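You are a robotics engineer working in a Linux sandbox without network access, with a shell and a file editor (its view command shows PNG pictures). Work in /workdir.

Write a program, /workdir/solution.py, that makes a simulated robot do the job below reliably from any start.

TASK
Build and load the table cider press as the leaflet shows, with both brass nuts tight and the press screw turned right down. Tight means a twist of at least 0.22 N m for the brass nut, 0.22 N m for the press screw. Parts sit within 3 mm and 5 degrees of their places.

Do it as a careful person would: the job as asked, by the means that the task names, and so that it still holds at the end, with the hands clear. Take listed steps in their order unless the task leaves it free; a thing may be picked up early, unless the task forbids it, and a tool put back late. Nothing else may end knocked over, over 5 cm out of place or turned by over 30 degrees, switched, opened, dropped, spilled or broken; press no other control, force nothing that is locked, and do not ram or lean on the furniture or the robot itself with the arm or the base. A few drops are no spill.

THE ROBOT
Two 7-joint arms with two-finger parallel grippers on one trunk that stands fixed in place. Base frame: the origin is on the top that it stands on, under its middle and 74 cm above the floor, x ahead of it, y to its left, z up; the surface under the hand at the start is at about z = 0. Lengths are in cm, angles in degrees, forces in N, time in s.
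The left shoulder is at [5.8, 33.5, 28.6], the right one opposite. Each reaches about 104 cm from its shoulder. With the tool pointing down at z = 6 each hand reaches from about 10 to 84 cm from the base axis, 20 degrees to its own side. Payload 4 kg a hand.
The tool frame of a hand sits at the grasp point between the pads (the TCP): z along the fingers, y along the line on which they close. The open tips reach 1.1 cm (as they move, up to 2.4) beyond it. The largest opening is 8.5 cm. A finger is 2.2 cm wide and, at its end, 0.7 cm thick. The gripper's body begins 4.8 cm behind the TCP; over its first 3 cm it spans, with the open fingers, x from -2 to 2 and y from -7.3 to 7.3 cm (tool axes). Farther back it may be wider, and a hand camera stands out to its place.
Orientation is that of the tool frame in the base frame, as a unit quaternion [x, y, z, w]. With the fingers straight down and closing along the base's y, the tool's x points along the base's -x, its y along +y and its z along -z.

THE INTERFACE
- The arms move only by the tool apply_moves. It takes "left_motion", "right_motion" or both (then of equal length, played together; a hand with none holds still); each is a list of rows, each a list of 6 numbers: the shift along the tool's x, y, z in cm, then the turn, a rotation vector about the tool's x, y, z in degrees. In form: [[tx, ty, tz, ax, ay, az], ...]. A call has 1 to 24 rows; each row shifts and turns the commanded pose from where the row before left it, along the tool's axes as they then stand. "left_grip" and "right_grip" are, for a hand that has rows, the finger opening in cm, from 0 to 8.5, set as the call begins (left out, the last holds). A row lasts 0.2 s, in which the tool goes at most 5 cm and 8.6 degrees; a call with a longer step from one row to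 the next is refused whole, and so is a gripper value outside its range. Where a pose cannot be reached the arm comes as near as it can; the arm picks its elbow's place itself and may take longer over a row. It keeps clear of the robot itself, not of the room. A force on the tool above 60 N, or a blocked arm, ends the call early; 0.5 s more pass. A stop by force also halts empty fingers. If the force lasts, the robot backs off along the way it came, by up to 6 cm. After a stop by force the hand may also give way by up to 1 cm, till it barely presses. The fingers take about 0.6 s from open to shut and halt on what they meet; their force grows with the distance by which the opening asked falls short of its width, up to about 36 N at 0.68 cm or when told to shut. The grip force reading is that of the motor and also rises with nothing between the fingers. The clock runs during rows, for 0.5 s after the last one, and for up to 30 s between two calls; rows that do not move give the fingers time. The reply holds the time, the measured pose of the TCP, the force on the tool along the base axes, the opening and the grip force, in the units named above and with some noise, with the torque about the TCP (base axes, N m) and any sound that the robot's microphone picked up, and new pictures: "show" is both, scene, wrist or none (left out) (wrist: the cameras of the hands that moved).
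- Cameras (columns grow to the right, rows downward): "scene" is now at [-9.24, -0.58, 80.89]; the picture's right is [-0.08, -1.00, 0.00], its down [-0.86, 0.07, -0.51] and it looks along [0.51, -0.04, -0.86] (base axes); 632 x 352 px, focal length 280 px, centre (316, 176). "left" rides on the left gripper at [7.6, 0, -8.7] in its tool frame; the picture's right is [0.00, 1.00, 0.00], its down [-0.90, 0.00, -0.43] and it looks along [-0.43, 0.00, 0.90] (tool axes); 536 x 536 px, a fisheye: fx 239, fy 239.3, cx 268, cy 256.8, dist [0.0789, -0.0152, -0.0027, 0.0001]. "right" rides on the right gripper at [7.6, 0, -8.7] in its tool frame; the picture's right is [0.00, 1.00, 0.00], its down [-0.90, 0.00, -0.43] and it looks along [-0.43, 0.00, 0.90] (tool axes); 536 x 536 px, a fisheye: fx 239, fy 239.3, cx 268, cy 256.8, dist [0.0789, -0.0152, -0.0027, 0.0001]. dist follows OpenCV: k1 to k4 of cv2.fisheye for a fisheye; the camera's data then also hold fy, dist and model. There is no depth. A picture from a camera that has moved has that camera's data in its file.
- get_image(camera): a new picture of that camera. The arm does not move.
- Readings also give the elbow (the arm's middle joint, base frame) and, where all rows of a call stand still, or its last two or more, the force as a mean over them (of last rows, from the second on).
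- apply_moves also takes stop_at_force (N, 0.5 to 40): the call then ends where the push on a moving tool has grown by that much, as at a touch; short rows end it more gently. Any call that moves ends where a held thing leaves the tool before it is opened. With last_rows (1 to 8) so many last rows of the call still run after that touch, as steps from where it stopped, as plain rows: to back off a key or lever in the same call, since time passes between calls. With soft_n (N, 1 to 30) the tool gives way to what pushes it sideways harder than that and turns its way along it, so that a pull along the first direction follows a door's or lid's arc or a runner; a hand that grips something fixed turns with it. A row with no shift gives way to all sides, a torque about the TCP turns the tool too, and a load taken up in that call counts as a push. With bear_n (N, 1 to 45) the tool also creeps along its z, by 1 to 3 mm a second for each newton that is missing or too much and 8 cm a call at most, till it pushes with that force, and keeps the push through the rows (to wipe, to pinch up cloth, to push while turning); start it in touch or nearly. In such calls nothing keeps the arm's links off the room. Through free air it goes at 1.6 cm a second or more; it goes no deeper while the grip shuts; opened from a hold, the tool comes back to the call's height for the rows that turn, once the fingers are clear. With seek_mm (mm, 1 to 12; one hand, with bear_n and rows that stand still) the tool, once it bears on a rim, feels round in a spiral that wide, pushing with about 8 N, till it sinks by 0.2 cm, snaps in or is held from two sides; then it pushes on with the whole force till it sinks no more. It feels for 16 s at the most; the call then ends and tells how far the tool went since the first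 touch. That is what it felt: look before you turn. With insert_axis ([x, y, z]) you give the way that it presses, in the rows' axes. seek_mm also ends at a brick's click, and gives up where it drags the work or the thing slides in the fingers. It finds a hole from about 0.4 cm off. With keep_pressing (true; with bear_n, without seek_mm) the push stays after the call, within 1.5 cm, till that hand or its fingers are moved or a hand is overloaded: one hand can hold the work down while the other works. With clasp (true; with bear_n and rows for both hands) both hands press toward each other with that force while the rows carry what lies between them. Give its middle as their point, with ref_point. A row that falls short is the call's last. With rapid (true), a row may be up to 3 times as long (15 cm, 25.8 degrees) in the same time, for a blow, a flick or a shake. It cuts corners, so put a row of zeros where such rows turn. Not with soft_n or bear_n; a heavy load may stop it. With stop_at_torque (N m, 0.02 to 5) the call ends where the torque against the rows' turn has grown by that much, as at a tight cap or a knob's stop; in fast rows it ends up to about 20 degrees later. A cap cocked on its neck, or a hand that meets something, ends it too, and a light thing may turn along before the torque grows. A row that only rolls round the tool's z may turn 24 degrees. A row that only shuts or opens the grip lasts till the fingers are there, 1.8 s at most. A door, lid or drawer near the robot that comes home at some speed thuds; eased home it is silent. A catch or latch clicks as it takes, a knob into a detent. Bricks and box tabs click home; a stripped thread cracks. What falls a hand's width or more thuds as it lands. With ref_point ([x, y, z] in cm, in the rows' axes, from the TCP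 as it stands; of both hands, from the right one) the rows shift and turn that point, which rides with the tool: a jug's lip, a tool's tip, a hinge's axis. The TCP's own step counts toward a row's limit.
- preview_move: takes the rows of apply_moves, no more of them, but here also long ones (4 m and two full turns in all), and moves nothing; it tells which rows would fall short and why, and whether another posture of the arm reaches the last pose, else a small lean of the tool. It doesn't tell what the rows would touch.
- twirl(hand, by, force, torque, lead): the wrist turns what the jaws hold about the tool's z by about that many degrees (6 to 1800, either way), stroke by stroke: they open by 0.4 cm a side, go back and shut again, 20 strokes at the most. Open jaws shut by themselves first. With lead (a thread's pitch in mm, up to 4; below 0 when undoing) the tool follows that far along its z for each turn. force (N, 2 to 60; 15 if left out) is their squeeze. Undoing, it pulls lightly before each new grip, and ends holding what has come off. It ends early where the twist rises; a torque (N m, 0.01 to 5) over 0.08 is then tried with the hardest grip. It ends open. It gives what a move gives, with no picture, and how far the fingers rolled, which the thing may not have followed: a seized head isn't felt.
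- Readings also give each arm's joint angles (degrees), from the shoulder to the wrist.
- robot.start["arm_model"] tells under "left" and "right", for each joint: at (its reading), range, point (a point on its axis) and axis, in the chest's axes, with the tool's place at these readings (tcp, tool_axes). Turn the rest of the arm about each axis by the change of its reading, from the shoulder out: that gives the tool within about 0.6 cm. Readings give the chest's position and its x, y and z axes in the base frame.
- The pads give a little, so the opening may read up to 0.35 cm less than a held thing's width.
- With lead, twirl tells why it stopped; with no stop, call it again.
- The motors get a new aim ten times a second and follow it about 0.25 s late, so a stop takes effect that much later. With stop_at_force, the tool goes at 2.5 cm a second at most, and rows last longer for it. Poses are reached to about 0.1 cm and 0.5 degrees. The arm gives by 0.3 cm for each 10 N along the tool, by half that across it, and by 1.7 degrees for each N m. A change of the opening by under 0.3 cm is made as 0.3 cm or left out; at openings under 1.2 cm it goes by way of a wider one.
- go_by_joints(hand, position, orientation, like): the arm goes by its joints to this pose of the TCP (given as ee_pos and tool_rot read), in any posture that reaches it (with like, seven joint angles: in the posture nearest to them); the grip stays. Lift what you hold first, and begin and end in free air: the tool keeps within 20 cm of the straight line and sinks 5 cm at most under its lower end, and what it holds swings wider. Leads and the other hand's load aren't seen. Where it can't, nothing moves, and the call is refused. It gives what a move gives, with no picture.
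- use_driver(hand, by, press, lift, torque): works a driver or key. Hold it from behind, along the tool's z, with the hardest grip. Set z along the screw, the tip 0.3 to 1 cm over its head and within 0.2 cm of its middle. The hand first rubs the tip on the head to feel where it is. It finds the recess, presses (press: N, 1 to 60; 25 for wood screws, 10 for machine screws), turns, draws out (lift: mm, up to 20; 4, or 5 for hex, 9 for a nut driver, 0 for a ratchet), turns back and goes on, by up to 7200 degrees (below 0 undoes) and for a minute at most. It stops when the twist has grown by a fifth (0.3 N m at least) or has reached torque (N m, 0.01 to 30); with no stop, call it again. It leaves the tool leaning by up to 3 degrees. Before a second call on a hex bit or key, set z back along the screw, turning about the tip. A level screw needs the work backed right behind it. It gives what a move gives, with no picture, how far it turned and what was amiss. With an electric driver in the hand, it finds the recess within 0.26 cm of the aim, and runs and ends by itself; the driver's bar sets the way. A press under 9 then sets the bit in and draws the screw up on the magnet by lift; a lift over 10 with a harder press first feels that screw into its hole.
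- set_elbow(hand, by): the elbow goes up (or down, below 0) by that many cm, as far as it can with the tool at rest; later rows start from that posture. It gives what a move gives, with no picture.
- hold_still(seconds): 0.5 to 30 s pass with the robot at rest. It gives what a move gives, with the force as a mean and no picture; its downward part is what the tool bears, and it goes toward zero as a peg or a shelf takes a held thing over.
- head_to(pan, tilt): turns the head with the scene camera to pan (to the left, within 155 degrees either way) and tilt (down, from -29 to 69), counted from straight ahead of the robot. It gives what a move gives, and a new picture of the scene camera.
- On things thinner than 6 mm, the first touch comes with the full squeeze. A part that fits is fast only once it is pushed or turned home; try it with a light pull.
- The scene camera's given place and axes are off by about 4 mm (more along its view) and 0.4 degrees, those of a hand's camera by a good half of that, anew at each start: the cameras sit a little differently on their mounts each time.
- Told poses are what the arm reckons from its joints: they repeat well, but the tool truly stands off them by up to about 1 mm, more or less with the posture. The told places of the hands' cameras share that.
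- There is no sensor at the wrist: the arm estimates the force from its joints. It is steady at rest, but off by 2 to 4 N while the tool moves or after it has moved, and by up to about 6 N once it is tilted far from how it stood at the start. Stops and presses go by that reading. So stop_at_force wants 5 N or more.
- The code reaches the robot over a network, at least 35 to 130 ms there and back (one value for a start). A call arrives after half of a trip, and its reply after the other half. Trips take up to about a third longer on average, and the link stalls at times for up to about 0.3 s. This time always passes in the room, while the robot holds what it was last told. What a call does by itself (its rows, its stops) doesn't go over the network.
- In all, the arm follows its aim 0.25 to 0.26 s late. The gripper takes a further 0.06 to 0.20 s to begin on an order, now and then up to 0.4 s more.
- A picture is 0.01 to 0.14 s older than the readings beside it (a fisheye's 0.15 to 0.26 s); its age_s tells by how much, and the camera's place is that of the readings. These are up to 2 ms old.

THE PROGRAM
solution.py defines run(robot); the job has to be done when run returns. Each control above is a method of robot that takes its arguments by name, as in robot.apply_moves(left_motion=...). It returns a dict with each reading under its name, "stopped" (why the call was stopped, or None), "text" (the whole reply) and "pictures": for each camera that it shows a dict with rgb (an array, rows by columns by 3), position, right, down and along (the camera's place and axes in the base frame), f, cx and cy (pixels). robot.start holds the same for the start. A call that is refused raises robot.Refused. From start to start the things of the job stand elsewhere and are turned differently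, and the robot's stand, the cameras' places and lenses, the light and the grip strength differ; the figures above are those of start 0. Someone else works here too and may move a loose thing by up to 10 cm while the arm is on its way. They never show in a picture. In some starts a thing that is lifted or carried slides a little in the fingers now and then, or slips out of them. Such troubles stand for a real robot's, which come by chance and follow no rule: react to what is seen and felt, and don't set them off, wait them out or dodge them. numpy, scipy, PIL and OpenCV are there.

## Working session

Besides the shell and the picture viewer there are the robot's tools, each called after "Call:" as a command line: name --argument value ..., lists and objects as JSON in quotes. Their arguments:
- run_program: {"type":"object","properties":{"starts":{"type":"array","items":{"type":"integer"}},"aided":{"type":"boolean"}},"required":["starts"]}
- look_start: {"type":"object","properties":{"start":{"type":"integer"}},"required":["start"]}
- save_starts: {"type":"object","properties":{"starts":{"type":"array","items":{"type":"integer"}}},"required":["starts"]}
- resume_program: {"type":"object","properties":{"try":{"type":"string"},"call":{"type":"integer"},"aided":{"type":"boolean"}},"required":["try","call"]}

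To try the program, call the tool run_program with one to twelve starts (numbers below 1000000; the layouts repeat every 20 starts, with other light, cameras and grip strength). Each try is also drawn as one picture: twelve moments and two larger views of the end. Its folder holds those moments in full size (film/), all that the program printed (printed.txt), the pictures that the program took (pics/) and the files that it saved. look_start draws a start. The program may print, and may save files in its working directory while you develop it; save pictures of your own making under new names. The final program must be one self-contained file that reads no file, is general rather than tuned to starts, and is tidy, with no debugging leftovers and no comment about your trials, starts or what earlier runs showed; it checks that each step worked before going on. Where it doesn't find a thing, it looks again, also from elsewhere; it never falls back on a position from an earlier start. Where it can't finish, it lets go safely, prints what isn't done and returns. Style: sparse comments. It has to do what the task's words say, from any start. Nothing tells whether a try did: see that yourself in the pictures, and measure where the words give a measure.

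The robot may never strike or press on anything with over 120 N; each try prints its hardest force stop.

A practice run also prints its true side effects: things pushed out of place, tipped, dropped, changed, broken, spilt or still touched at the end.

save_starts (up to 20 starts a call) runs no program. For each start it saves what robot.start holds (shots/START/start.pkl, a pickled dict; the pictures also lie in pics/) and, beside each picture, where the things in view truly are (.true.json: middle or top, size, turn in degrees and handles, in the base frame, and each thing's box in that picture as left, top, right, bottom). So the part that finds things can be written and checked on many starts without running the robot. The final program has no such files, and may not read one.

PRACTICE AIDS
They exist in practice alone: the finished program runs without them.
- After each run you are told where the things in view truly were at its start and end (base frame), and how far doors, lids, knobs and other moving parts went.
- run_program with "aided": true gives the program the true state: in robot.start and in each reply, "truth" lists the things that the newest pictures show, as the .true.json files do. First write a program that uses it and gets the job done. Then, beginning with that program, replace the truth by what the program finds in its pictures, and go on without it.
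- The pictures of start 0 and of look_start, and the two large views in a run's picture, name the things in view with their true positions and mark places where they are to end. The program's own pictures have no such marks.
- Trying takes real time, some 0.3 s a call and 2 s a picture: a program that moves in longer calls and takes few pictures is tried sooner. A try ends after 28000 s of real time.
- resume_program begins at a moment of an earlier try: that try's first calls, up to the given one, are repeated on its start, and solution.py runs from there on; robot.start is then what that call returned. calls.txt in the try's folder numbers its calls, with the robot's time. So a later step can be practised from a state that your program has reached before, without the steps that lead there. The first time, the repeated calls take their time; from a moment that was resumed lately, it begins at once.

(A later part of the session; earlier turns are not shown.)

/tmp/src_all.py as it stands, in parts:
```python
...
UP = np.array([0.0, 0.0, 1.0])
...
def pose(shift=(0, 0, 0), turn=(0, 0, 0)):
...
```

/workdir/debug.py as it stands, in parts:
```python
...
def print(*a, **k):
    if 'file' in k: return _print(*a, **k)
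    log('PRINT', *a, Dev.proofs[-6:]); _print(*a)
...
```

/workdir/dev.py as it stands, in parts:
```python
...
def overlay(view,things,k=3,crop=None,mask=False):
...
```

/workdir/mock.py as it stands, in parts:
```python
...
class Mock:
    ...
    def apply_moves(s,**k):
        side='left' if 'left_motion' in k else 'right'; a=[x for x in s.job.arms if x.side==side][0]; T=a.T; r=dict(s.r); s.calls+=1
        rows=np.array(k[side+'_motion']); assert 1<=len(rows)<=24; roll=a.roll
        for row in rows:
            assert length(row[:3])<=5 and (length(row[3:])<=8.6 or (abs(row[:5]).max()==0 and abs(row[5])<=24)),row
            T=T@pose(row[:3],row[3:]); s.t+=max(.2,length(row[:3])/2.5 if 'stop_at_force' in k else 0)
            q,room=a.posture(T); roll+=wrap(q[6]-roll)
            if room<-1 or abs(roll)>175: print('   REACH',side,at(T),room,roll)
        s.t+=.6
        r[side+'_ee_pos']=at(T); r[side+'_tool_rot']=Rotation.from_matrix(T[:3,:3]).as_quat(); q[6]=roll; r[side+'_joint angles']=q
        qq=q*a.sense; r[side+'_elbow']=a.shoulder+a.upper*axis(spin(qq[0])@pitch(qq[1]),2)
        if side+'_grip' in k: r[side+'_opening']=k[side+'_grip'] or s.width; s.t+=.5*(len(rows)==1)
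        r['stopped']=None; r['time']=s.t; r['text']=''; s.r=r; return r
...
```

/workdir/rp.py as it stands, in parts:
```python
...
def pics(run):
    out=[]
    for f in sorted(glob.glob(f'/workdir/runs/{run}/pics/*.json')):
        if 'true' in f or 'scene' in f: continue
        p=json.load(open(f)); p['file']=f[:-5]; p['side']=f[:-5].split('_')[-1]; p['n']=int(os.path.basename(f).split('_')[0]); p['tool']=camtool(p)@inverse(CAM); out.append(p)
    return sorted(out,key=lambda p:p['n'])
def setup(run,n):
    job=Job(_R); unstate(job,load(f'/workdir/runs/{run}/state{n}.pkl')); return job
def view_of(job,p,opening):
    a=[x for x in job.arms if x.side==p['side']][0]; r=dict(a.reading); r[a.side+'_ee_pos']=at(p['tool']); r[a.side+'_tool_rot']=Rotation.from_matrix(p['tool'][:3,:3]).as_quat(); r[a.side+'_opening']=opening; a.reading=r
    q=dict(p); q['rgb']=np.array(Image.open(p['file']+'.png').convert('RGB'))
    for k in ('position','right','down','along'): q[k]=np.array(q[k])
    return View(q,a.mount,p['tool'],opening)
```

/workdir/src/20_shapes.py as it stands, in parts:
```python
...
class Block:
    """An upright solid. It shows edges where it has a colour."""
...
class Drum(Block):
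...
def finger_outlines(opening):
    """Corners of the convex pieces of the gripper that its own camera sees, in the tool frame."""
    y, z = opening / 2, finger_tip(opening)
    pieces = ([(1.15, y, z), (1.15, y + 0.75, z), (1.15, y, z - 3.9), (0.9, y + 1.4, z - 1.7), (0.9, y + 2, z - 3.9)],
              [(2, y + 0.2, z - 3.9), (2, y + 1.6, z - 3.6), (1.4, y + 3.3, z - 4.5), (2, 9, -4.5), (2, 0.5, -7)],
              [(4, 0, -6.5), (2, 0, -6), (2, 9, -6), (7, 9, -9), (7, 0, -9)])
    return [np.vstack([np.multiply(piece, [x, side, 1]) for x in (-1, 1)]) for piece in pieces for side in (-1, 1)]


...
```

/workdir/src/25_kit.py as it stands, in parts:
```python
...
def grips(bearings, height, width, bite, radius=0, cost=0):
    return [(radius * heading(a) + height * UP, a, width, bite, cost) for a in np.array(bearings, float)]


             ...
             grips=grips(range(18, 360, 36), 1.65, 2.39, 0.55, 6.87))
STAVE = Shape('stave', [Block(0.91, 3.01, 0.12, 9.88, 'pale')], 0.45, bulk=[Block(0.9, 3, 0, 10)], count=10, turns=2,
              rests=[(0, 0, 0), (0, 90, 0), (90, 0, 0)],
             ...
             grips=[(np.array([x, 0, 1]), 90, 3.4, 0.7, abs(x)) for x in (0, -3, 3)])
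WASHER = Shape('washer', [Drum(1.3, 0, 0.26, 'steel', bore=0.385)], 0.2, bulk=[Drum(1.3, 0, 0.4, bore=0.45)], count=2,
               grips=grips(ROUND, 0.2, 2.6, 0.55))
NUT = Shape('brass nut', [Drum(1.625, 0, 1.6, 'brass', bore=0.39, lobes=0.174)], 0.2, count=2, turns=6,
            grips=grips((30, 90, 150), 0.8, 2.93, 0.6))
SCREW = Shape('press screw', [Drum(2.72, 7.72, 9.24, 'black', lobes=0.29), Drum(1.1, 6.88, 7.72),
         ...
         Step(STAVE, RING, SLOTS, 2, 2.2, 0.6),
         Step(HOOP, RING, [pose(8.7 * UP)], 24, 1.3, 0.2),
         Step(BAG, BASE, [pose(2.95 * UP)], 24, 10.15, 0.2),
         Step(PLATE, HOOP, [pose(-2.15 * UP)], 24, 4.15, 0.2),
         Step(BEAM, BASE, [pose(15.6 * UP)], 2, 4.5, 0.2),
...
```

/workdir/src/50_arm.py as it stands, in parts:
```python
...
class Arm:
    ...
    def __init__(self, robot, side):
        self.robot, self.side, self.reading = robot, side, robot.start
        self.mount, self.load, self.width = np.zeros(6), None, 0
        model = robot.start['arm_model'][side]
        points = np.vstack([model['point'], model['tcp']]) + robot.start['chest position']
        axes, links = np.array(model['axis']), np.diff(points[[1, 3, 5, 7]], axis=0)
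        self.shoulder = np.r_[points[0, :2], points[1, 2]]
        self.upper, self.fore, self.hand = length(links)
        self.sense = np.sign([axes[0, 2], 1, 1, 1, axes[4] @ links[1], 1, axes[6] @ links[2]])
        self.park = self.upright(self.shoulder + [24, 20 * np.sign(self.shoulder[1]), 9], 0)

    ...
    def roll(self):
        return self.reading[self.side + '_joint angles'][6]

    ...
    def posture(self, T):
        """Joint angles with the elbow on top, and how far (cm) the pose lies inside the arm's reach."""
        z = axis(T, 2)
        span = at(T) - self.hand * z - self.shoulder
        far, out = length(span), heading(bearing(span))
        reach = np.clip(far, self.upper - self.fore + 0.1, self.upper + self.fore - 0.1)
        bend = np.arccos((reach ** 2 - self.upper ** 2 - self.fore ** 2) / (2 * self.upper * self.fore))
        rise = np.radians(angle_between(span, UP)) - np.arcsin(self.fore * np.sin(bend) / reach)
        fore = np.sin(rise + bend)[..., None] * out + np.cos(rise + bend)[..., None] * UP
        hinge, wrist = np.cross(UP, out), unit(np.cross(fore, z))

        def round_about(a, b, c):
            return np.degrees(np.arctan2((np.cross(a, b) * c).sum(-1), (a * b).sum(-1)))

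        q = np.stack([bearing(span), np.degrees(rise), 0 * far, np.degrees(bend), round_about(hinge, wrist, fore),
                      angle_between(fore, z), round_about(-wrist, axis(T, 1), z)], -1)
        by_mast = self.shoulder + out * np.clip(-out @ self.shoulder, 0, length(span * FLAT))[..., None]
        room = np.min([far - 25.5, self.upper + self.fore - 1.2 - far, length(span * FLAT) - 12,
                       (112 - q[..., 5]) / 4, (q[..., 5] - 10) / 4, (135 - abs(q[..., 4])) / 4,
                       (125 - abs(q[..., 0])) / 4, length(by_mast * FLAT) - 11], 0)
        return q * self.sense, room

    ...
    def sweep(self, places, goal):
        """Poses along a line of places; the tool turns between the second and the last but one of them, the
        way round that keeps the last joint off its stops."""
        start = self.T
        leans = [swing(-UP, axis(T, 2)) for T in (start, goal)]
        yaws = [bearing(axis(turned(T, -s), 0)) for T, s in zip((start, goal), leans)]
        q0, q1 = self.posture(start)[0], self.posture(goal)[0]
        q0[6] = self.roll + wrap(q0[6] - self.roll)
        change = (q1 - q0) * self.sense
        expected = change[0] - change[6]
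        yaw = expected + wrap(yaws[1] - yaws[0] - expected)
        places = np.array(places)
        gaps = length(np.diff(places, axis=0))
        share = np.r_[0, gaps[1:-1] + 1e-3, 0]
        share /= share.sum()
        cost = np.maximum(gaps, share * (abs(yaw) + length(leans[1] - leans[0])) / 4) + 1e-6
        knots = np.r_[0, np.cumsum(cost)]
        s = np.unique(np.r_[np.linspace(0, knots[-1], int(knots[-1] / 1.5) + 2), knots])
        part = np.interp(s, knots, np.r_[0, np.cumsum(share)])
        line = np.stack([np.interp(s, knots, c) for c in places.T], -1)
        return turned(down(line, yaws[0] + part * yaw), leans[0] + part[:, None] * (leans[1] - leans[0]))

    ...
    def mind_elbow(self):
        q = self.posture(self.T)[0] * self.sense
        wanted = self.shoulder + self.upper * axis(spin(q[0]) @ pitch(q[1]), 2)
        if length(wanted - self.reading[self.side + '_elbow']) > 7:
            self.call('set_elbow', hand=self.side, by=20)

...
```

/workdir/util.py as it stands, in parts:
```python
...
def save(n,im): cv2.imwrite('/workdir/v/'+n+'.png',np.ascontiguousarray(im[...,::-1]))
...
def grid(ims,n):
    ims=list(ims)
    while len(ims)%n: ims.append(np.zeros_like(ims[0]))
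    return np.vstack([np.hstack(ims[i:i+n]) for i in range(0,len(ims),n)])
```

```bash
cd /workdir; tail -32 runs/013_start23/log.txt | cut -c1-330; echo; tail -45 runs/013_start21/log.txt | cut -c1-300
```

```text
[323 656]  plan left 8.46 [-0.01 39.65  5.  ] w 0.92 tilt 36.0 36.0 to [ 43.22 -14.7    8.6 ] 
[323 656] PRINT Trying again: no free way for the hand [('stave', 0.18), ('stave', 0.17), ('stave', 0.15), ('stave', 0.15), ('stave', 0.81), ('stave', 0.81)]
[323 656] BRING stave
[323 656]  plan left 8.46 [-0.01 39.65  5.  ] w 0.92 tilt 36.0 36.0 to [ 43.22 -14.7    8.6 ] 
[323 656] PRINT Trying again: no free way for the hand [('stave', 0.18), ('stave', 0.17), ('stave', 0.15), ('stave', 0.15), ('stave', 0.81), ('stave', 0.81)]
[323 656] BRING stave
[323 656]  plan left 8.46 [-0.01 39.65  5.  ] w 0.92 tilt 36.0 36.0 to [ 43.22 -14.7    8.6 ] 
[323 656] PRINT Trying again: no free way for the hand [('stave', 0.18), ('stave', 0.17), ('stave', 0.15), ('stave', 0.15), ('stave', 0.81), ('stave', 0.81)]
[323 656] BRING stave
[323 656]  plan left 8.46 [-0.01 39.65  5.  ] w 0.92 tilt 36.0 36.0 to [ 43.22 -14.7    8.6 ] 
[323 656] PRINT Trying again: no free way for the hand [('stave', 0.18), ('stave', 0.17), ('stave', 0.15), ('stave', 0.15), ('stave', 0.81), ('stave', 0.81)]
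[323 656] BRING stave
[323 656]  plan left 8.46 [-0.01 39.65  5.  ] w 0.92 tilt 36.0 36.0 to [ 43.22 -14.7    8.6 ] 
[323 656] PRINT Trying again: no free way for the hand [('stave', 0.18), ('stave', 0.17), ('stave', 0.15), ('stave', 0.15), ('stave', 0.81), ('stave', 0.81)]
[323 656] BRING stave
[323 656]  plan left 8.46 [-0.01 39.65  5.  ] w 0.92 tilt 36.0 36.0 to [ 43.22 -14.7    8.6 ] 
[323 656] PRINT Trying again: no free way for the hand [('stave', 0.18), ('stave', 0.17), ('stave', 0.15), ('stave', 0.15), ('stave', 0.81), ('stave', 0.81)]
[323 656] BRING stave
[323 656]  plan left 8.46 [-0.01 39.65  5.  ] w 0.92 tilt 36.0 36.0 to [ 43.22 -14.7    8.6 ] 
[323 656] PRINT Trying again: no free way for the hand [('stave', 0.18), ('stave', 0.17), ('stave', 0.15), ('stave', 0.15), ('stave', 0.81), ('stave', 0.81)]
[323 656] BRING stave
[323 656]  plan left 8.46 [-0.01 39.65  5.  ] w 0.92 tilt 36.0 36.0 to [ 43.22 -14.7    8.6 ] 
[323 656] PRINT Stopping: no free way for the hand [('stave', 0.18), ('stave', 0.17), ('stave', 0.15), ('stave', 0.15), ('stave', 0.81), ('stave', 0.81)]
[325 665] PRINT Not done: stave, 9 of 10 in place [('stave', 0.18), ('stave', 0.17), ('stave', 0.15), ('stave', 0.15), ('stave', 0.81), ('stave', 0.81)]
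[325 665] PRINT Not done: top hoop, 0 of 1 in place [('stave', 0.18), ('stave', 0.17), ('stave', 0.15), ('stave', 0.15), ('stave', 0.81), ('stave', 0.81)]
[325 665] PRINT Not done: pulp bag, 0 of 1 in place [('stave', 0.18), ('stave', 0.17), ('stave', 0.15), ('stave', 0.15), ('stave', 0.81), ('stave', 0.81)]
[325 665] PRINT Not done: pressing plate, 0 of 1 in place [('stave', 0.18), ('stave', 0.17), ('stave', 0.15), ('stave', 0.15), ('stave', 0.81), ('stave', 0.81)]
[325 665] PRINT Not done: beam, 0 of 1 in place [('stave', 0.18), ('stave', 0.17), ('stave', 0.15), ('stave', 0.15), ('stave', 0.81), ('stave', 0.81)]
[325 665] PRINT Not done: washer, 0 of 2 in place [('stave', 0.18), ('stave', 0.17), ('stave', 0.15), ('stave', 0.15), ('stave', 0.81), ('stave', 0.81)]
[325 665] PRINT Not done: brass nut, 0 of 2 in place [('stave', 0.18), ('stave', 0.17), ('stave', 0.15), ('stave', 0.15), ('stave', 0.81), ('stave', 0.81)]
[325 665] PRINT Not done: press screw, 0 of 1 in place [('stave', 0.18), ('stave', 0.17), ('stave', 0.15), ('stave', 0.15), ('stave', 0.81), ('stave', 0.81)]
[325 665] END real 1234.81 pics 88

[264 516]    call apply_moves {'stop_at_force': 6.5} [56.52 -1.83 16.18] F [-1.3, -1.5, -1.0] T [0.32, -0.32, 0.36] o 0.87 j7 -95.6 stopped in row 4 (left hand): the force on the tool changed by as much []
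[266 518]  sight hold [ 0.48  0.33 -0.04] [ 0.12 -0.07 -0.  ] seat [-0.02  0.01 -0.  ] [('stave', 0.78), (' ring', 0.77)] err [0.03 0.54 0.08] lean 0.5/6
[269 522]    call apply_moves {'stop_at_force': 6.5} [56.51 -1.81 16.17] F [-3.0, -0.8, -1.9] T [0.1, -0.67, 0.23] o 0.87 j7 -95.8 stopped in row 5 (left hand): the force on the tool changed by as much []
[270 523]    call apply_moves {'stop_at_force': 6.5} [56.54 -1.81 16.16] F [-2.6, -0.4, -1.6] T [0.03, -0.51, 0.19] o 0.87 j7 -95.8 stopped in row 4 (left hand): the force on the tool changed by as much []
[271 540]    call apply_moves {'bear_n': 8, 'seek_mm': 5} [55.97 -1.58 16.02] F [-1.4, -4.9, 5.4] T [-0.3, -0.72, 0.11] o 0.87 j7 -93.3  ['the left tool went since the first touch: [-0.59, 0.26, -0.12]']
[272 542]    call apply_moves {'stop_at_force': 6.5} [56.04 -1.53 16.03] F [-2.0, -0.8, -0.5] T [0.21, -0.43, 0.08] o 0.87 j7 -93.3 stopped in row 4 (left hand): the force on the tool changed by as much []
[274 544]  sight hold [-0.37  0.83  0.16] [ 0.22  0.07 -0.01] seat [-0.15 -0.15 -0.  ] [('stave', 0.59), (' ring', 0.74)] err [0.15 0.6  0.1 ] lean 1.5/7
[277 548]    call apply_moves {'stop_at_force': 6.5} [56.47 -2.07 16.3 ] F [-1.6, -0.9, 0.0] T [0.11, -0.49, 0.32] o 0.87 j7 -95.5 stopped in row 4 (left hand): the force on the tool changed by as much []
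[278 565]    call apply_moves {'bear_n': 8, 'seek_mm': 5} [56.35 -1.99 15.99] F [-3.4, -0.4, 7.8] T [-0.05, -0.12, 0.31] o 0.87 j7 -94.0  ['the left tool went since the first touch: [-0.12, 0.06, -0.29]']
[279 566]    call apply_moves {'stop_at_force': 6.5} [56.4  -1.93 15.97] F [-0.7, -1.0, -0.3] T [0.06, -0.33, 0.28] o 0.87 j7 -93.9 stopped in row 4 (left hand): the force on the tool changed by as much []
[281 568]  sight hold [ 0.59  0.82 -0.1 ] [ 0.2  -0.1  -0.01] seat [ 0.01 -0.09 -0.  ] [('stave', 0.64), (' ring', 0.64)] err [0.17 0.7  0.19] lean 1.0/6
[284 572]    call apply_moves {'stop_at_force': 6.5} [56.29 -2.09 16.  ] F [0.2, 0.4, -1.0] T [0.03, -0.03, 0.23] o 0.87 j7 -94.5 stopped in row 4 (left hand): the force on the tool changed by as much []
[285 573]    call apply_moves {'stop_at_force': 6.5} [56.33 -2.07 15.99] F [0.3, 0.1, -0.8] T [0.03, -0.14, 0.24] o 0.87 j7 -94.4 stopped in row 4 (left hand): the force on the tool changed by as much []
[286 590]    call apply_moves {'bear_n': 8, 'seek_mm': 5} [55.81 -2.15 15.91] F [-0.1, -3.2, 8.6] T [-0.24, -0.55, 0.3] o 0.87 j7 -93.5  ['the left tool went since the first touch: [-0.51, -0.08, -0.08]']
[287 592]    call apply_moves {'stop_at_force': 6.5} [55.84 -2.07 15.92] F [1.3, -2.7, -0.8] T [-0.01, -0.81, 0.4] o 0.87 j7 -93.7 stopped in row 4 (left hand): the force on the tool changed by as much []
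[288 593] PRINT Trying again: the stave does not go in [('stave', 0.64), (' ring', 0.64)]
[288 593] PRINT Trying again: no room to set the stave down [('stave', 0.64), (' ring', 0.64)]
[288 593] PRINT Trying again: no room to set the stave down [('stave', 0.64), (' ring', 0.64)]
[288 593] PRINT Trying again: no room to set the stave down [('stave', 0.64), (' ring', 0.64)]
[288 593] PRINT Trying again: no room to set the stave down [('stave', 0.64), (' ring', 0.64)]
[288 593] PRINT Trying again: no room to set the stave down [('stave', 0.64), (' ring', 0.64)]
[288 593] PRINT Trying again: no room to set the stave down [('stave', 0.64), (' ring', 0.64)]
[288 593] PRINT Trying again: no room to set the stave down [('stave', 0.64), (' ring', 0.64)]
[288 593] PRINT Trying again: no room to set the stave down [('stave', 0.64), (' ring', 0.64)]
[288 593] PRINT Stopping: no room to set the stave down [('stave', 0.64), (' ring', 0.64)]
[288 593] PRINT Trying again: no room to set the stave down [('stave', 0.64), (' ring', 0.64)]
[288 593] PRINT Trying again: no room to set the stave down [('stave', 0.64), (' ring', 0.64)]
[288 593] PRINT Trying again: no room to set the stave down [('stave', 0.64), (' ring', 0.64)]
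[288 593] PRINT Trying again: no room to set the stave down [('stave', 0.64), (' ring', 0.64)]
[288 593] PRINT Trying again: no room to set the stave down [('stave', 0.64), (' ring', 0.64)]
[288 593] PRINT Trying again: no room to set the stave down [('stave', 0.64), (' ring', 0.64)]
[288 593] PRINT Trying again: no room to set the stave down [('stave', 0.64), (' ring', 0.64)]
[288 593] PRINT Trying again: no room to set the stave down [('stave', 0.64), (' ring', 0.64)]
[288 593] PRINT Trying again: no room to set the stave down [('stave', 0.64), (' ring', 0.64)]
[289 594]    call apply_moves {'stop_at_force': 6.5} [55.6  -1.93 16.21] F [-0.7, -1.6, 1.3] T [0.26, -0.33, 0.42] o 0.87 j7 -94.5 stopped in row 5 (left hand): the force on the tool changed by as much []
[290 596]    call apply_moves {'stop_at_force': 6.5} [55.62 -1.94 16.21] F [-0.3, -1.9, 1.1] T [0.27, -0.27, 0.4] o 0.87 j7 -94.5 stopped in row 4 (left hand): the force on the tool changed by as much []
[292 599] PRINT Not done: stave, 9 of 10 in place [('stave', 0.64), (' ring', 0.64)]
[292 599] PRINT Not done: top hoop, 0 of 1 in place [('stave', 0.64), (' ring', 0.64)]
[292 599] PRINT Not done: pulp bag, 0 of 1 in place [('stave', 0.64), (' ring', 0.64)]
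[292 599] PRINT Not done: pressing plate, 0 of 1 in place [('stave', 0.64), (' ring', 0.64)]
[292 599] PRINT Not done: beam, 0 of 1 in place [('stave', 0.64), (' ring', 0.64)]
[292 599] PRINT Not done: washer, 0 of 2 in place [('stave', 0.64), (' ring', 0.64)]
[292 599] PRINT Not done: brass nut, 0 of 2 in place [('stave', 0.64), (' ring', 0.64)]
[292 599] PRINT Not done: press screw, 0 of 1 in place [('stave', 0.64), (' ring', 0.64)]
[292 599] END real 1151.49 pics 74
```

```bash
cd /workdir; sed -n '/^\[2[4-9][0-9] /,/^\[323/p' runs/013_start23/log.txt | cut -c1-330 | head -60; echo; sed -n '/^\[24[0-9] /,/^\[264/p' runs/013_start21/log.txt | cut -c1-300
```

```text
[241 479]  sight hold [-0.07  2.73  0.01] [ 0.35  0.01 -0.1 ] seat [-0.    0.04 -0.  ] [('stave', 0.7), (' ring', 0.86)] err [-0.1   0.21  0.05] lean 2.5/0
[244 482]    call apply_moves {'stop_at_force': 6.5} [48.42 -4.54 16.21] F [0.2, 0.7, 0.6] T [-0.04, 0.13, 0.16] o 0.88 j7 57.8 stopped in row 4 (right hand): the force on the tool changed by as muc []
[245 484]    call apply_moves {'stop_at_force': 6.5} [48.41 -4.53 16.21] F [-0.3, 0.4, 0.5] T [0.05, 0.06, 0.18] o 0.88 j7 57.7 stopped in row 4 (right hand): the force on the tool changed by as muc []
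[247 485]  sight hold [ 0.5   0.87 -0.1 ] [ 0.16 -0.08 -0.03] seat [-0. -0. -0.] [('stave', 0.74), (' ring', 0.82)] err [-0.1   0.21  0.06] lean 1.1/3
[250 489]    call apply_moves {'stop_at_force': 6.5} [48.36 -4.6  16.14] F [1.1, 1.0, 0.9] T [0.03, 0.32, 0.09] o 0.88 j7 56.4 stopped in row 4 (right hand): the force on the tool changed by as muc []
[251 490]    call apply_moves {'stop_at_force': 6.5} [48.34 -4.61 16.14] F [0.9, 1.3, 0.5] T [-0.09, 0.31, 0.09] o 0.88 j7 56.4 stopped in row 4 (right hand): the force on the tool changed by as muc []
[252 507]    call apply_moves {'bear_n': 8, 'seek_mm': 5} [47.93 -4.38 15.98] F [2.4, -0.5, 7.9] T [-0.14, -0.03, 0.16] o 0.88 j7 54.5  ['the right tool went since the first touch: [-0.38, 0.19, -0.15]']
[253 508]    call apply_moves {'stop_at_force': 6.5} [47.9  -4.33 15.99] F [3.0, 1.4, -0.5] T [0.07, 0.0, 0.08] o 0.88 j7 54.6 stopped in row 3 (right hand): the force on the tool changed by as muc []
[255 510]  sight hold [-1.39 -1.29  0.57] [0.06 0.2  0.04] seat [ 0.   -0.14 -0.  ] [('stave', None), ('stave', 0.67), ('stave', 0.74), (' ring', 0.82)] err [-0.24  0.51  0.12] lean 2.0/7
[258 514]    call apply_moves {'stop_at_force': 6.5} [48.59 -4.95 16.11] F [2.4, 0.9, 1.0] T [0.09, 0.36, 0.05] o 0.88 j7 57.8 stopped in row 4 (right hand): the force on the tool changed by as muc []
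[259 516]    call apply_moves {'stop_at_force': 6.5} [48.59 -4.94 16.11] F [0.9, 1.3, -0.5] T [-0.12, 0.13, 0.11] o 0.88 j7 57.8 stopped in row 4 (right hand): the force on the tool changed by as muc []
[260 533]    call apply_moves {'bear_n': 8, 'seek_mm': 5} [48.51 -4.34 15.87] F [-1.8, -1.6, 9.1] T [-0.23, 0.29, 0.05] o 0.88 j7 56.7  ['the right tool went since the first touch: [-0.06, 0.59, -0.24]']
[261 534]    call apply_moves {'stop_at_force': 6.5} [48.54 -4.34 15.89] F [-0.8, -0.2, 1.3] T [-0.08, 0.16, 0.0] o 0.92 j7 57.0 stopped in row 4 (right hand): the force on the tool changed by as muc []
[263 536]  sight hold [ 1.59 -2.84 -0.24] [-0.32 -0.25  0.11] seat [ 0.26 -0.13  0.  ] [('stave', 0.45), ('stave', 0.45), ('stave', 0.45), (' ring', 0.75)] err [-0.31  0.62  0.21] lean 3.3/9
[266 540]    call apply_moves {'stop_at_force': 6.5} [48.79 -5.29 16.06] F [1.5, 0.4, 0.6] T [-0.05, 0.18, 0.29] o 0.88 j7 58.2 stopped in row 3 (right hand): the force on the tool changed by as muc []
[267 541]    call apply_moves {'stop_at_force': 6.5} [48.82 -5.26 16.05] F [0.3, 0.0, 0.6] T [0.02, 0.16, 0.26] o 0.88 j7 58.3 stopped in row 4 (right hand): the force on the tool changed by as muc []
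[268 558]    call apply_moves {'bear_n': 8, 'seek_mm': 5} [48.28 -5.01 15.94] F [0.7, -1.0, 8.4] T [-0.15, -0.16, 0.07] o 0.88 j7 56.4  ['the right tool went since the first touch: [-0.55, 0.23, -0.12]']
[269 559]    call apply_moves {'stop_at_force': 6.5} [48.26 -4.92 15.92] F [2.7, 0.6, 0.2] T [0.06, 0.01, 0.08] o 0.88 j7 56.4 stopped in row 3 (right hand): the force on the tool changed by as muc []
[270 560] PRINT Trying again: the stave does not go in [('stave', 0.45), ('stave', 0.45), ('stave', 0.45), (' ring', 0.75)]
[272 567]  sight hold [-0.81 -5.45  0.35] [-1.    0.16  0.14] seat [0. 0. 0.] [('stave', 0.85)] err [0.05 0.13 0.25] lean 5.6/6
[275 570]  sight hold [ 0.27 -1.3  -0.12] [-0.07 -0.05  0.02] seat [0. 0. 0.] [('stave', 0.47)] err [-0.01  0.22  0.24] lean 1.2/1
[278 574]  release at [0.06 0.06 0.2 ] F [0.7, 1.0, 4.1]
[281 578]  seated [ 0.06 -0.01  0.  ] [('stave', 0.82)] err [0.04 0.07 0.  ] lean 0.1/0
[289 590] REVIEW (array([48.94, -5.28]), 22) missing [] top hoop [ 79.2 -26.    2.2] 0.85 ; pulp bag [ 68.6 -13.2   5.2] 0.73 ; pressing plate [ 71.3 -43.3   3.1] 0.72 ; beam [54.8  4.   2.2] 0.95 ; stave [11.8 21.8  6.2] 0.56 ; stave [ 56.9 -32.    6.2] 1.00 ; brass nut [31.3 14.3  2. ] 0.78 ; brass nut [30.3 27.5  2. ] 0.67 ; 
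[289 590] BRING stave
[289 590]  plan right 4.25 [ 56.94 -32.03   6.2 ] w 0.92 tilt 0.07 0.1 to [48.95 -5.29  8.6 ] 
[291 595]  confirm [-0.03 -0.03  0.  ] [('stave', 0.87)] err [0.01 0.04 0.  ] lean 0.1/0
[291 595]  plan right 4.04 [ 56.91 -32.06   6.2 ] w 0.92 tilt 0.07 0.1 to [48.95 -5.29  8.6 ] 
[293 598]  confirm [ 0.01  0.03 -0.  ] [('stave', 0.83)] err [0.03 0.08 0.  ] lean 0.1/0
[297 604]  picked 0.88
[299 610]    call set_elbow {'by': 20} [48.89 -5.3  25.52] F [2.0, 0.8, -0.5] T [-0.09, 0.3, 0.04] o 0.88 j7 74.4  ['right hand out of reach, approached as far as the arm can: row 1']
[300 611]  sight hold [-0.09 -0.22  0.17] [-0.05  0.03 -0.  ] seat [-0.12 -0.16 -0.  ] [('stave', 0.34), ('stave', 0.33), ('stave', 0.3), (' ring', 0.78)] err [ 0.04  0.04 -0.02] lean 0.1/0
[303 617]  sight hold [-0.07  0.12  0.28] [0.06 0.04 0.  ] seat [ 0.05 -0.09 -0.  ] [('stave', 0.31), ('stave', 0.31), ('stave', 0.29), (' ring', 0.81)] err [-0.04  0.14 -0.05] lean 0.3/0
[306 620]    call apply_moves {'stop_at_force': 6.5} [48.84 -5.53 16.04] F [1.3, -0.1, -0.1] T [0.01, 0.13, 0.15] o 0.88 j7 70.8 stopped in row 5 (right hand): the force on the tool changed by as muc []
[307 623]  release at [ 0.01  0.06 -0.01] F [1.9, 0.7, 2.3]
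[310 626]  seated [-0.01 -0.01 -0.  ] [('stave', 0.59)] err [-0.03  0.05 -0.  ] lean 0.1/0
[310 626] BRING stave
[310 626]  plan right 10.61 [11.83 21.76  6.2 ] w 0.92 tilt 36.0 36.0 to [ 43.22 -14.7    8.6 ] 
[312 632] PRINT Trying again: the stave is not where it was []
[318 643]    call set_elbow {'by': 20} [ 9.61 19.2  25.62] F [1.7, 1.4, -1.3] T [-0.11, 0.32, 0.08] o 2.75 j7 74.5  ['right hand out of reach, approached as far as the arm can: row 1']
[323 656] REVIEW (array([11.83, 21.76]), 22) missing [] top hoop [ 79.2 -26.    2.2] 0.85 ; pulp bag [ 68.6 -13.2   5.2] 0.73 ; pressing plate [ 71.3 -43.3   3.1] 0.72 ; beam [54.8  4.   2.2] 0.95 ; brass nut [31.5 14.3  2. ] 0.78 ; brass nut [30.4 27.6  2. ] 0.67 ; washer [25.2 33.7  2.2] 0.55 ; washer [20.8 29.4  2.2] 0.55 ; p

[241 470]    call apply_moves {'stop_at_force': 6.5} [51.02 -7.66 16.32] F [-1.0, 0.9, 0.7] T [0.03, -0.48, 0.29] o 0.87 j7 -39.3 stopped in row 5 (left hand): the force on the tool changed by as much []
[242 472]    call apply_moves {'stop_at_force': 6.5} [51.03 -7.66 16.32] F [-1.2, 0.8, 0.9] T [0.04, -0.48, 0.31] o 0.87 j7 -39.3 stopped in row 4 (left hand): the force on the tool changed by as much []
[243 480]    call apply_moves {'bear_n': 8, 'seek_mm': 5} [51.32 -7.3  14.17] F [-0.5, 0.2, -0.4] T [-0.07, -0.52, 0.18] o 0.87 j7 -38.4 stopped in row 4 (left hand): it sank and bears again, or is held from ['the left tool went since the first touch: [0.26, 0.37, -2.13]']
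[244 481]  release at [0.29 0.32 0.17] F [-0.8, -0.2, -1.2]
[247 484]  seated [-0.13  0.15 -0.  ] [('stave', 0.62)] err [-0.08  0.02 -0.  ] lean 0.9/0
[247 484] BRING stave
[247 484]  plan left 4.36 [39.69 40.6   6.2 ] w 0.92 tilt 0.0 0.0 to [56.55 -2.08  8.6 ] 
[249 489]  confirm [ 0.   -0.01 -0.  ] [('stave', 0.8)] err [-0.01  0.08 -0.  ] lean 0.0/0
[249 489]  plan left 4.3 [39.69 40.58  6.2 ] w 0.92 tilt 0.0 0.0 to [56.55 -2.08  8.6 ] 
[251 492]  confirm [-0.    0.04 -0.  ] [('stave', 0.79)] err [-0.01  0.12 -0.  ] lean 0.0/0
[255 499]  picked 0.87
[257 505]  sight hold [-0.06  1.62 -0.02] [ 0.25  0.01 -0.01] seat [ 0.04  0.2  -0.  ] [('stave', 0.6), (' ring', 0.73)] err [ 0.12  0.3  -0.05] lean 1.4/1
[260 511]  sight hold [0.24 3.28 0.  ] [ 0.45 -0.04 -0.03] seat [-0.02 -0.03 -0.  ] [('stave', 0.86), (' ring', 0.75)] err [0.14 0.44 0.05] lean 3.3/2
[263 515]    call apply_moves {'stop_at_force': 6.5} [56.58 -1.86 16.22] F [-1.7, -1.5, -1.6] T [0.23, -0.39, 0.31] o 0.87 j7 -95.6 stopped in row 5 (left hand): the force on the tool changed by as much []
[264 516]    call apply_moves {'stop_at_force': 6.5} [56.52 -1.83 16.18] F [-1.3, -1.5, -1.0] T [0.32, -0.32, 0.36] o 0.87 j7 -95.6 stopped in row 4 (left hand): the force on the tool changed by as much []
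```

```bash
cd /workdir; grep "REVIEW" runs/013_start23/log.txt | tail -1; cat > c13.py <<'E'
from rp import *
run='013_start23'; job=setup(run,310); P=[p for p in pics(run) if p['n']>=310]
print([p['n'] for p in P])
ims=[overlay(view_of(job,p,2.75),job.world.things,k=1,mask=True) for p in P[:6]]
save('a',grid(ims,3))
E
OMP_NUM_THREADS=1 python3 c13.py
```

```text
[323 656] REVIEW (array([11.83, 21.76]), 22) missing [] top hoop [ 79.2 -26.    2.2] 0.85 ; pulp bag [ 68.6 -13.2   5.2] 0.73 ; pressing plate [ 71.3 -43.3   3.1] 0.72 ; beam [54.8  4.   2.2] 0.95 ; brass nut [31.5 14.3  2. ] 0.78 ; brass nut [30.4 27.6  2. ] 0.67 ; washer [25.2 33.7  2.2] 0.55 ; washer [20.8 29.4  2.2] 0.55 ; press screw [38.  19.   3.2] 0.49 74; stave [-0.  39.7  5. ] 0.81 ;
[313, 316, 322, 324, 326, 328, 331, 333, 335, 342, 345, 353, 355, 357, 359, 362, 367]
```

View /workdir/v/a.png

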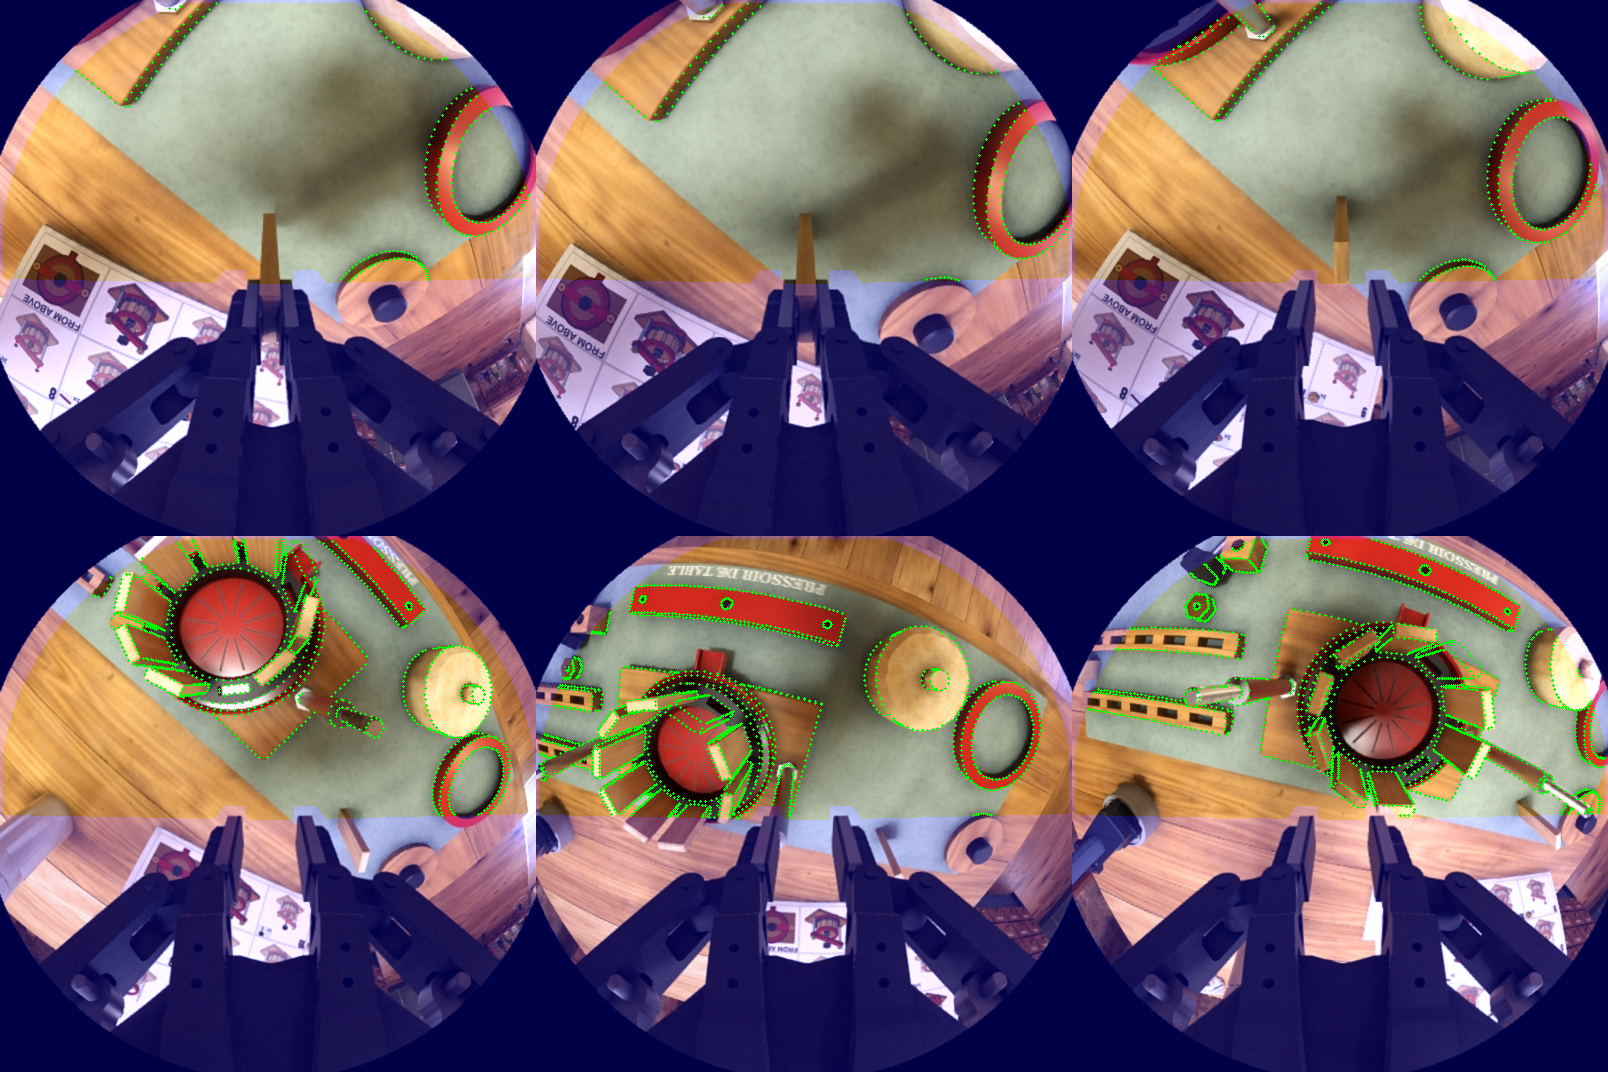

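```bash
cd /workdir; python3 - <<'E'
import re
def sub(f,a,b,n=1):
    s=open(f).read(); assert a in s,(f,a); open(f,'w').write(s.replace(a,b) if n==0 else s.replace(a,b,n))
sub('src/20_shapes.py',"[(4, 0, -6.5), (2, 0, -6), (2, 9, -6), (7, 9, -9), (7, 0, -9)])","[(4, 0, -6.5), (2, 0, -6), (2, 9, -6), (4, 9, -9), (4, 0, -9)])")
f='src/50_arm.py'
sub(f,"self.sense = np.sign([axes[0, 2], 1, 1, 1, axes[4] @ links[1], 1, axes[6] @ links[2]])","self.sense = np.sign(axes[6] @ links[2])")
sub(f,"return self.reading[self.side + '_joint angles'][6]","return self.sense * self.reading[self.side + '_joint angles'][6]")
sub(f,"return q * self.sense, room","return q, room")
sub(f,"change = (q1 - q0) * self.sense\n        expected = change[0] - change[6]","expected = (q1 - q0)[0] - (q1 - q0)[6]")
sub(f,"q = self.posture(self.T)[0] * self.sense","q = self.posture(self.T)[0]")
f='mock.py'
sub(f,"q[6]=roll; r[side+'_joint angles']=q","q[6]=roll*a.sense; r[side+'_joint angles']=q")
sub(f,"qq=q*a.sense;","qq=q;")
f='src/25_kit.py'
sub(f,"Block(0.91, 3.01, 0.12, 9.88, 'pale')], 0.45","Block(0.91, 3, 0.17, 9.83, 'pale')], 0.3")
sub(f,"Drum(1.3, 0, 0.26, 'steel', bore=0.385)","Drum(1.32, 0.1, 0.38, 'steel', bore=0.385)")
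sub(f,"[Drum(1.625, 0, 1.6, 'brass', bore=0.39, lobes=0.174)], 0.2, count=2, turns=6,\n            grips=grips((30, 90, 150), 0.8, 2.93, 0.6))","[Drum(1.625, 0.55, 1.74, 'brass', bore=0.44, lobes=0.174)], 0.2, count=2, turns=6,\n            bulk=[Drum(1.625, 0, 1.74, bore=0.39)], grips=grips((30, 90, 150), 1, 2.93, 0.65))")
sub(f,"pose(8.7 * UP)], 24, 1.3, 0.2)","pose(8.4 * UP)], 24, 1.6, 0.2)")
sub(f,"pose(-2.15 * UP)], 24, 4.15, 0.2)","pose(-1.85 * UP)], 24, 3.85, 0.2)")
sub(f,"pose(2.95 * UP)], 24, 10.15, 0.2)","pose(2.95 * UP)], 24, 9.85, 0.2)")
E
cat > c13.py <<'E'
from rp import *
run='013_start23'; job=setup(run,310); P=[p for p in pics(run) if p['n']>=350]
print([a.mount for a in job.arms])
ims=[overlay(view_of(job,p,2.75),job.world.things,k=1,mask=True) for p in P[:6]]
save('a',grid(ims,3))
E
OMP_NUM_THREADS=1 python3 c13.py; grep -h SURVEY runs/013*/log.txt | cut -c1-200; grep -h -B3 -A12 "BRING top hoop" runs/013_start20/log.txt | cut -c1-250 | head -70
```

```text
[array([-0.07,  0.12,  0.9 , -0.05,  0.1 ,  0.05]), array([-0.09,  0.01,  0.27, -0.09,  0.11,  0.06])]
[42 90] SURVEY [array([ 0.07,  0.08, -0.56, -0.24,  0.03,  0.01]), array([-0.14,  0.28, -0.83, -0.03, -0.09, -0.03])] missing ['screw holder'] 
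[40 90] SURVEY [array([-0.06,  0.07,  0.02,  0.01, -0.07, -0.02]), array([ 0.17,  0.15, -0.43, -0.1 ,  0.12,  0.04])] missing ['screw holder'] 
[38 82] SURVEY [array([ 0.12, -0.01, -0.26, -0.06,  0.27,  0.12]), array([ 0.23,  0.15, -0.01, -0.11,  0.01, -0.02])] missing [] 
[41 93] SURVEY [array([-0.07,  0.12,  0.9 , -0.05,  0.1 ,  0.05]), array([-0.09,  0.01,  0.27, -0.09,  0.11,  0.06])] missing [] 
[254 478]  sight hold [-0.11 -0.88 -0.11] [-0.1  -0.    0.06] seat [-0.01 -0.03  0.  ] [('stave', 0.4), ('stave', 0.29), ('stave', 0.35), (' ring', 0.61)] err [0.11 0.01 0.02] lean 0.5/0
[257 483]  release at [-0.   -0.05  0.05] F [-1.7, 3.6, 1.6]
[260 487]  seated [-0.03 -0.12 -0.  ] [('stave', 0.88)] err [ 0.17 -0.   -0.  ] lean 0.8/0
[260 487] BRING top hoop
[260 487]  plan right 3.22 [ 82.22 -27.91   2.18] w 1.76 tilt 0.0 0.0 to [42.87 -8.15 13.29] 
[263 499]  confirm [ 0.01 -0.02  0.  ] [(' hoop', 0.84)] err [-0.07 -0.02 -0.01] lean 0.0/0
[263 499]  plan right 2.19 [ 82.23 -27.92   2.19] w 1.76 tilt 0.0 0.0 to [42.87 -8.15 13.29] 
[265 503]  confirm [ 0.01 -0.01  0.  ] [(' hoop', 0.84)] err [-0.07 -0.03 -0.01] lean 0.0/0
[269 510]  picked 1.77
[271 516]  sight hold [-0.22 -0.33 -0.1 ] [ 0.04  0.04 -0.02] seat [-0.22 -0.12 -0.  ] [(' hoop', 0.65), (' ring', 0.68)] err [-0.06 -0.01  0.05] lean 0.7/1
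[271 516] PRINT Trying again: the top hoop has shifted in the fingers [(' hoop', 0.65), (' ring', 0.68)]
[273 522]  sight hold [ 0.   -0.14  0.09] [-0.05  0.03  0.  ] seat [0. 0. 0.] [(' hoop', 0.69)] err [-0.07 -0.01  0.08] lean 0.4/0
[276 526]  sight hold [-0.1  -0.22 -0.05] [ 0.01 -0.   -0.01] seat [0. 0. 0.] [(' hoop', 0.72)] err [-0.03 -0.08  0.09] lean 0.1/0
[279 528]  release at [ 0.08 -0.05  0.12] F [1.5, 1.3, 2.3]
[282 533]  seated [ 0.04 -0.1   0.  ] [(' hoop', 0.81)] err [-0.11 -0.04 -0.01] lean 0.0/0
[282 533] BRING top hoop
[282 533]  plan right 1.51 [ 56.99 -28.14   2.19] w 1.76 tilt 0.0 0.0 to [42.65 -8.27 13.29] 
[284 539]  confirm [ 0.01 -0.02 -0.  ] [(' hoop', 0.96)] err [-0.1  -0.06 -0.01] lean 0.0/0
[284 539]  plan right 1.53 [ 57.   -28.16   2.19] w 1.76 tilt 0.0 0.0 to [42.65 -8.27 13.29] 
[286 544]  confirm [-0.   -0.01  0.  ] [(' hoop', 0.91)] err [-0.1  -0.07 -0.01] lean 0.0/0
[290 550]  picked 1.79
[292 556]  sight hold [ 0.62 -0.16 -0.15] [-0.07 -0.04 -0.08] seat [ 0.03 -0.01  0.  ] [(' hoop', 0.67), (' ring', 0.74)] err [ 0.01 -0.1  -0.01] lean 0.7/0
[295 560]  sight hold [-0.13 -0.27 -0.  ] [-0.01 -0.    0.01] seat [-0.03  0.    0.  ] [(' hoop', 0.66), (' ring', 0.66)] err [-0.07 -0.14 -0.  ] lean 0.4/1
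[298 564]  release at [ 0.06 -0.03 -0.15] F [1.5, 1.1, -2.9]
[301 567]  seated [0.04 0.07 0.  ] [(' hoop', 0.62)] err [ 0.09 -0.01  0.29] lean 0.0/0
[301 567] BRING pulp bag
[301 567]  plan right 0.42 [ 68.4  -13.35   5.15] w 2.09 tilt 0.0 0.0 to [42.72 -8.23  8.1 ] 
[303 570]  confirm [-0.02 -0.04  0.  ] [('p bag', 0.85)] err [-0.02 -0.09 -0.05] lean 0.0/0
```

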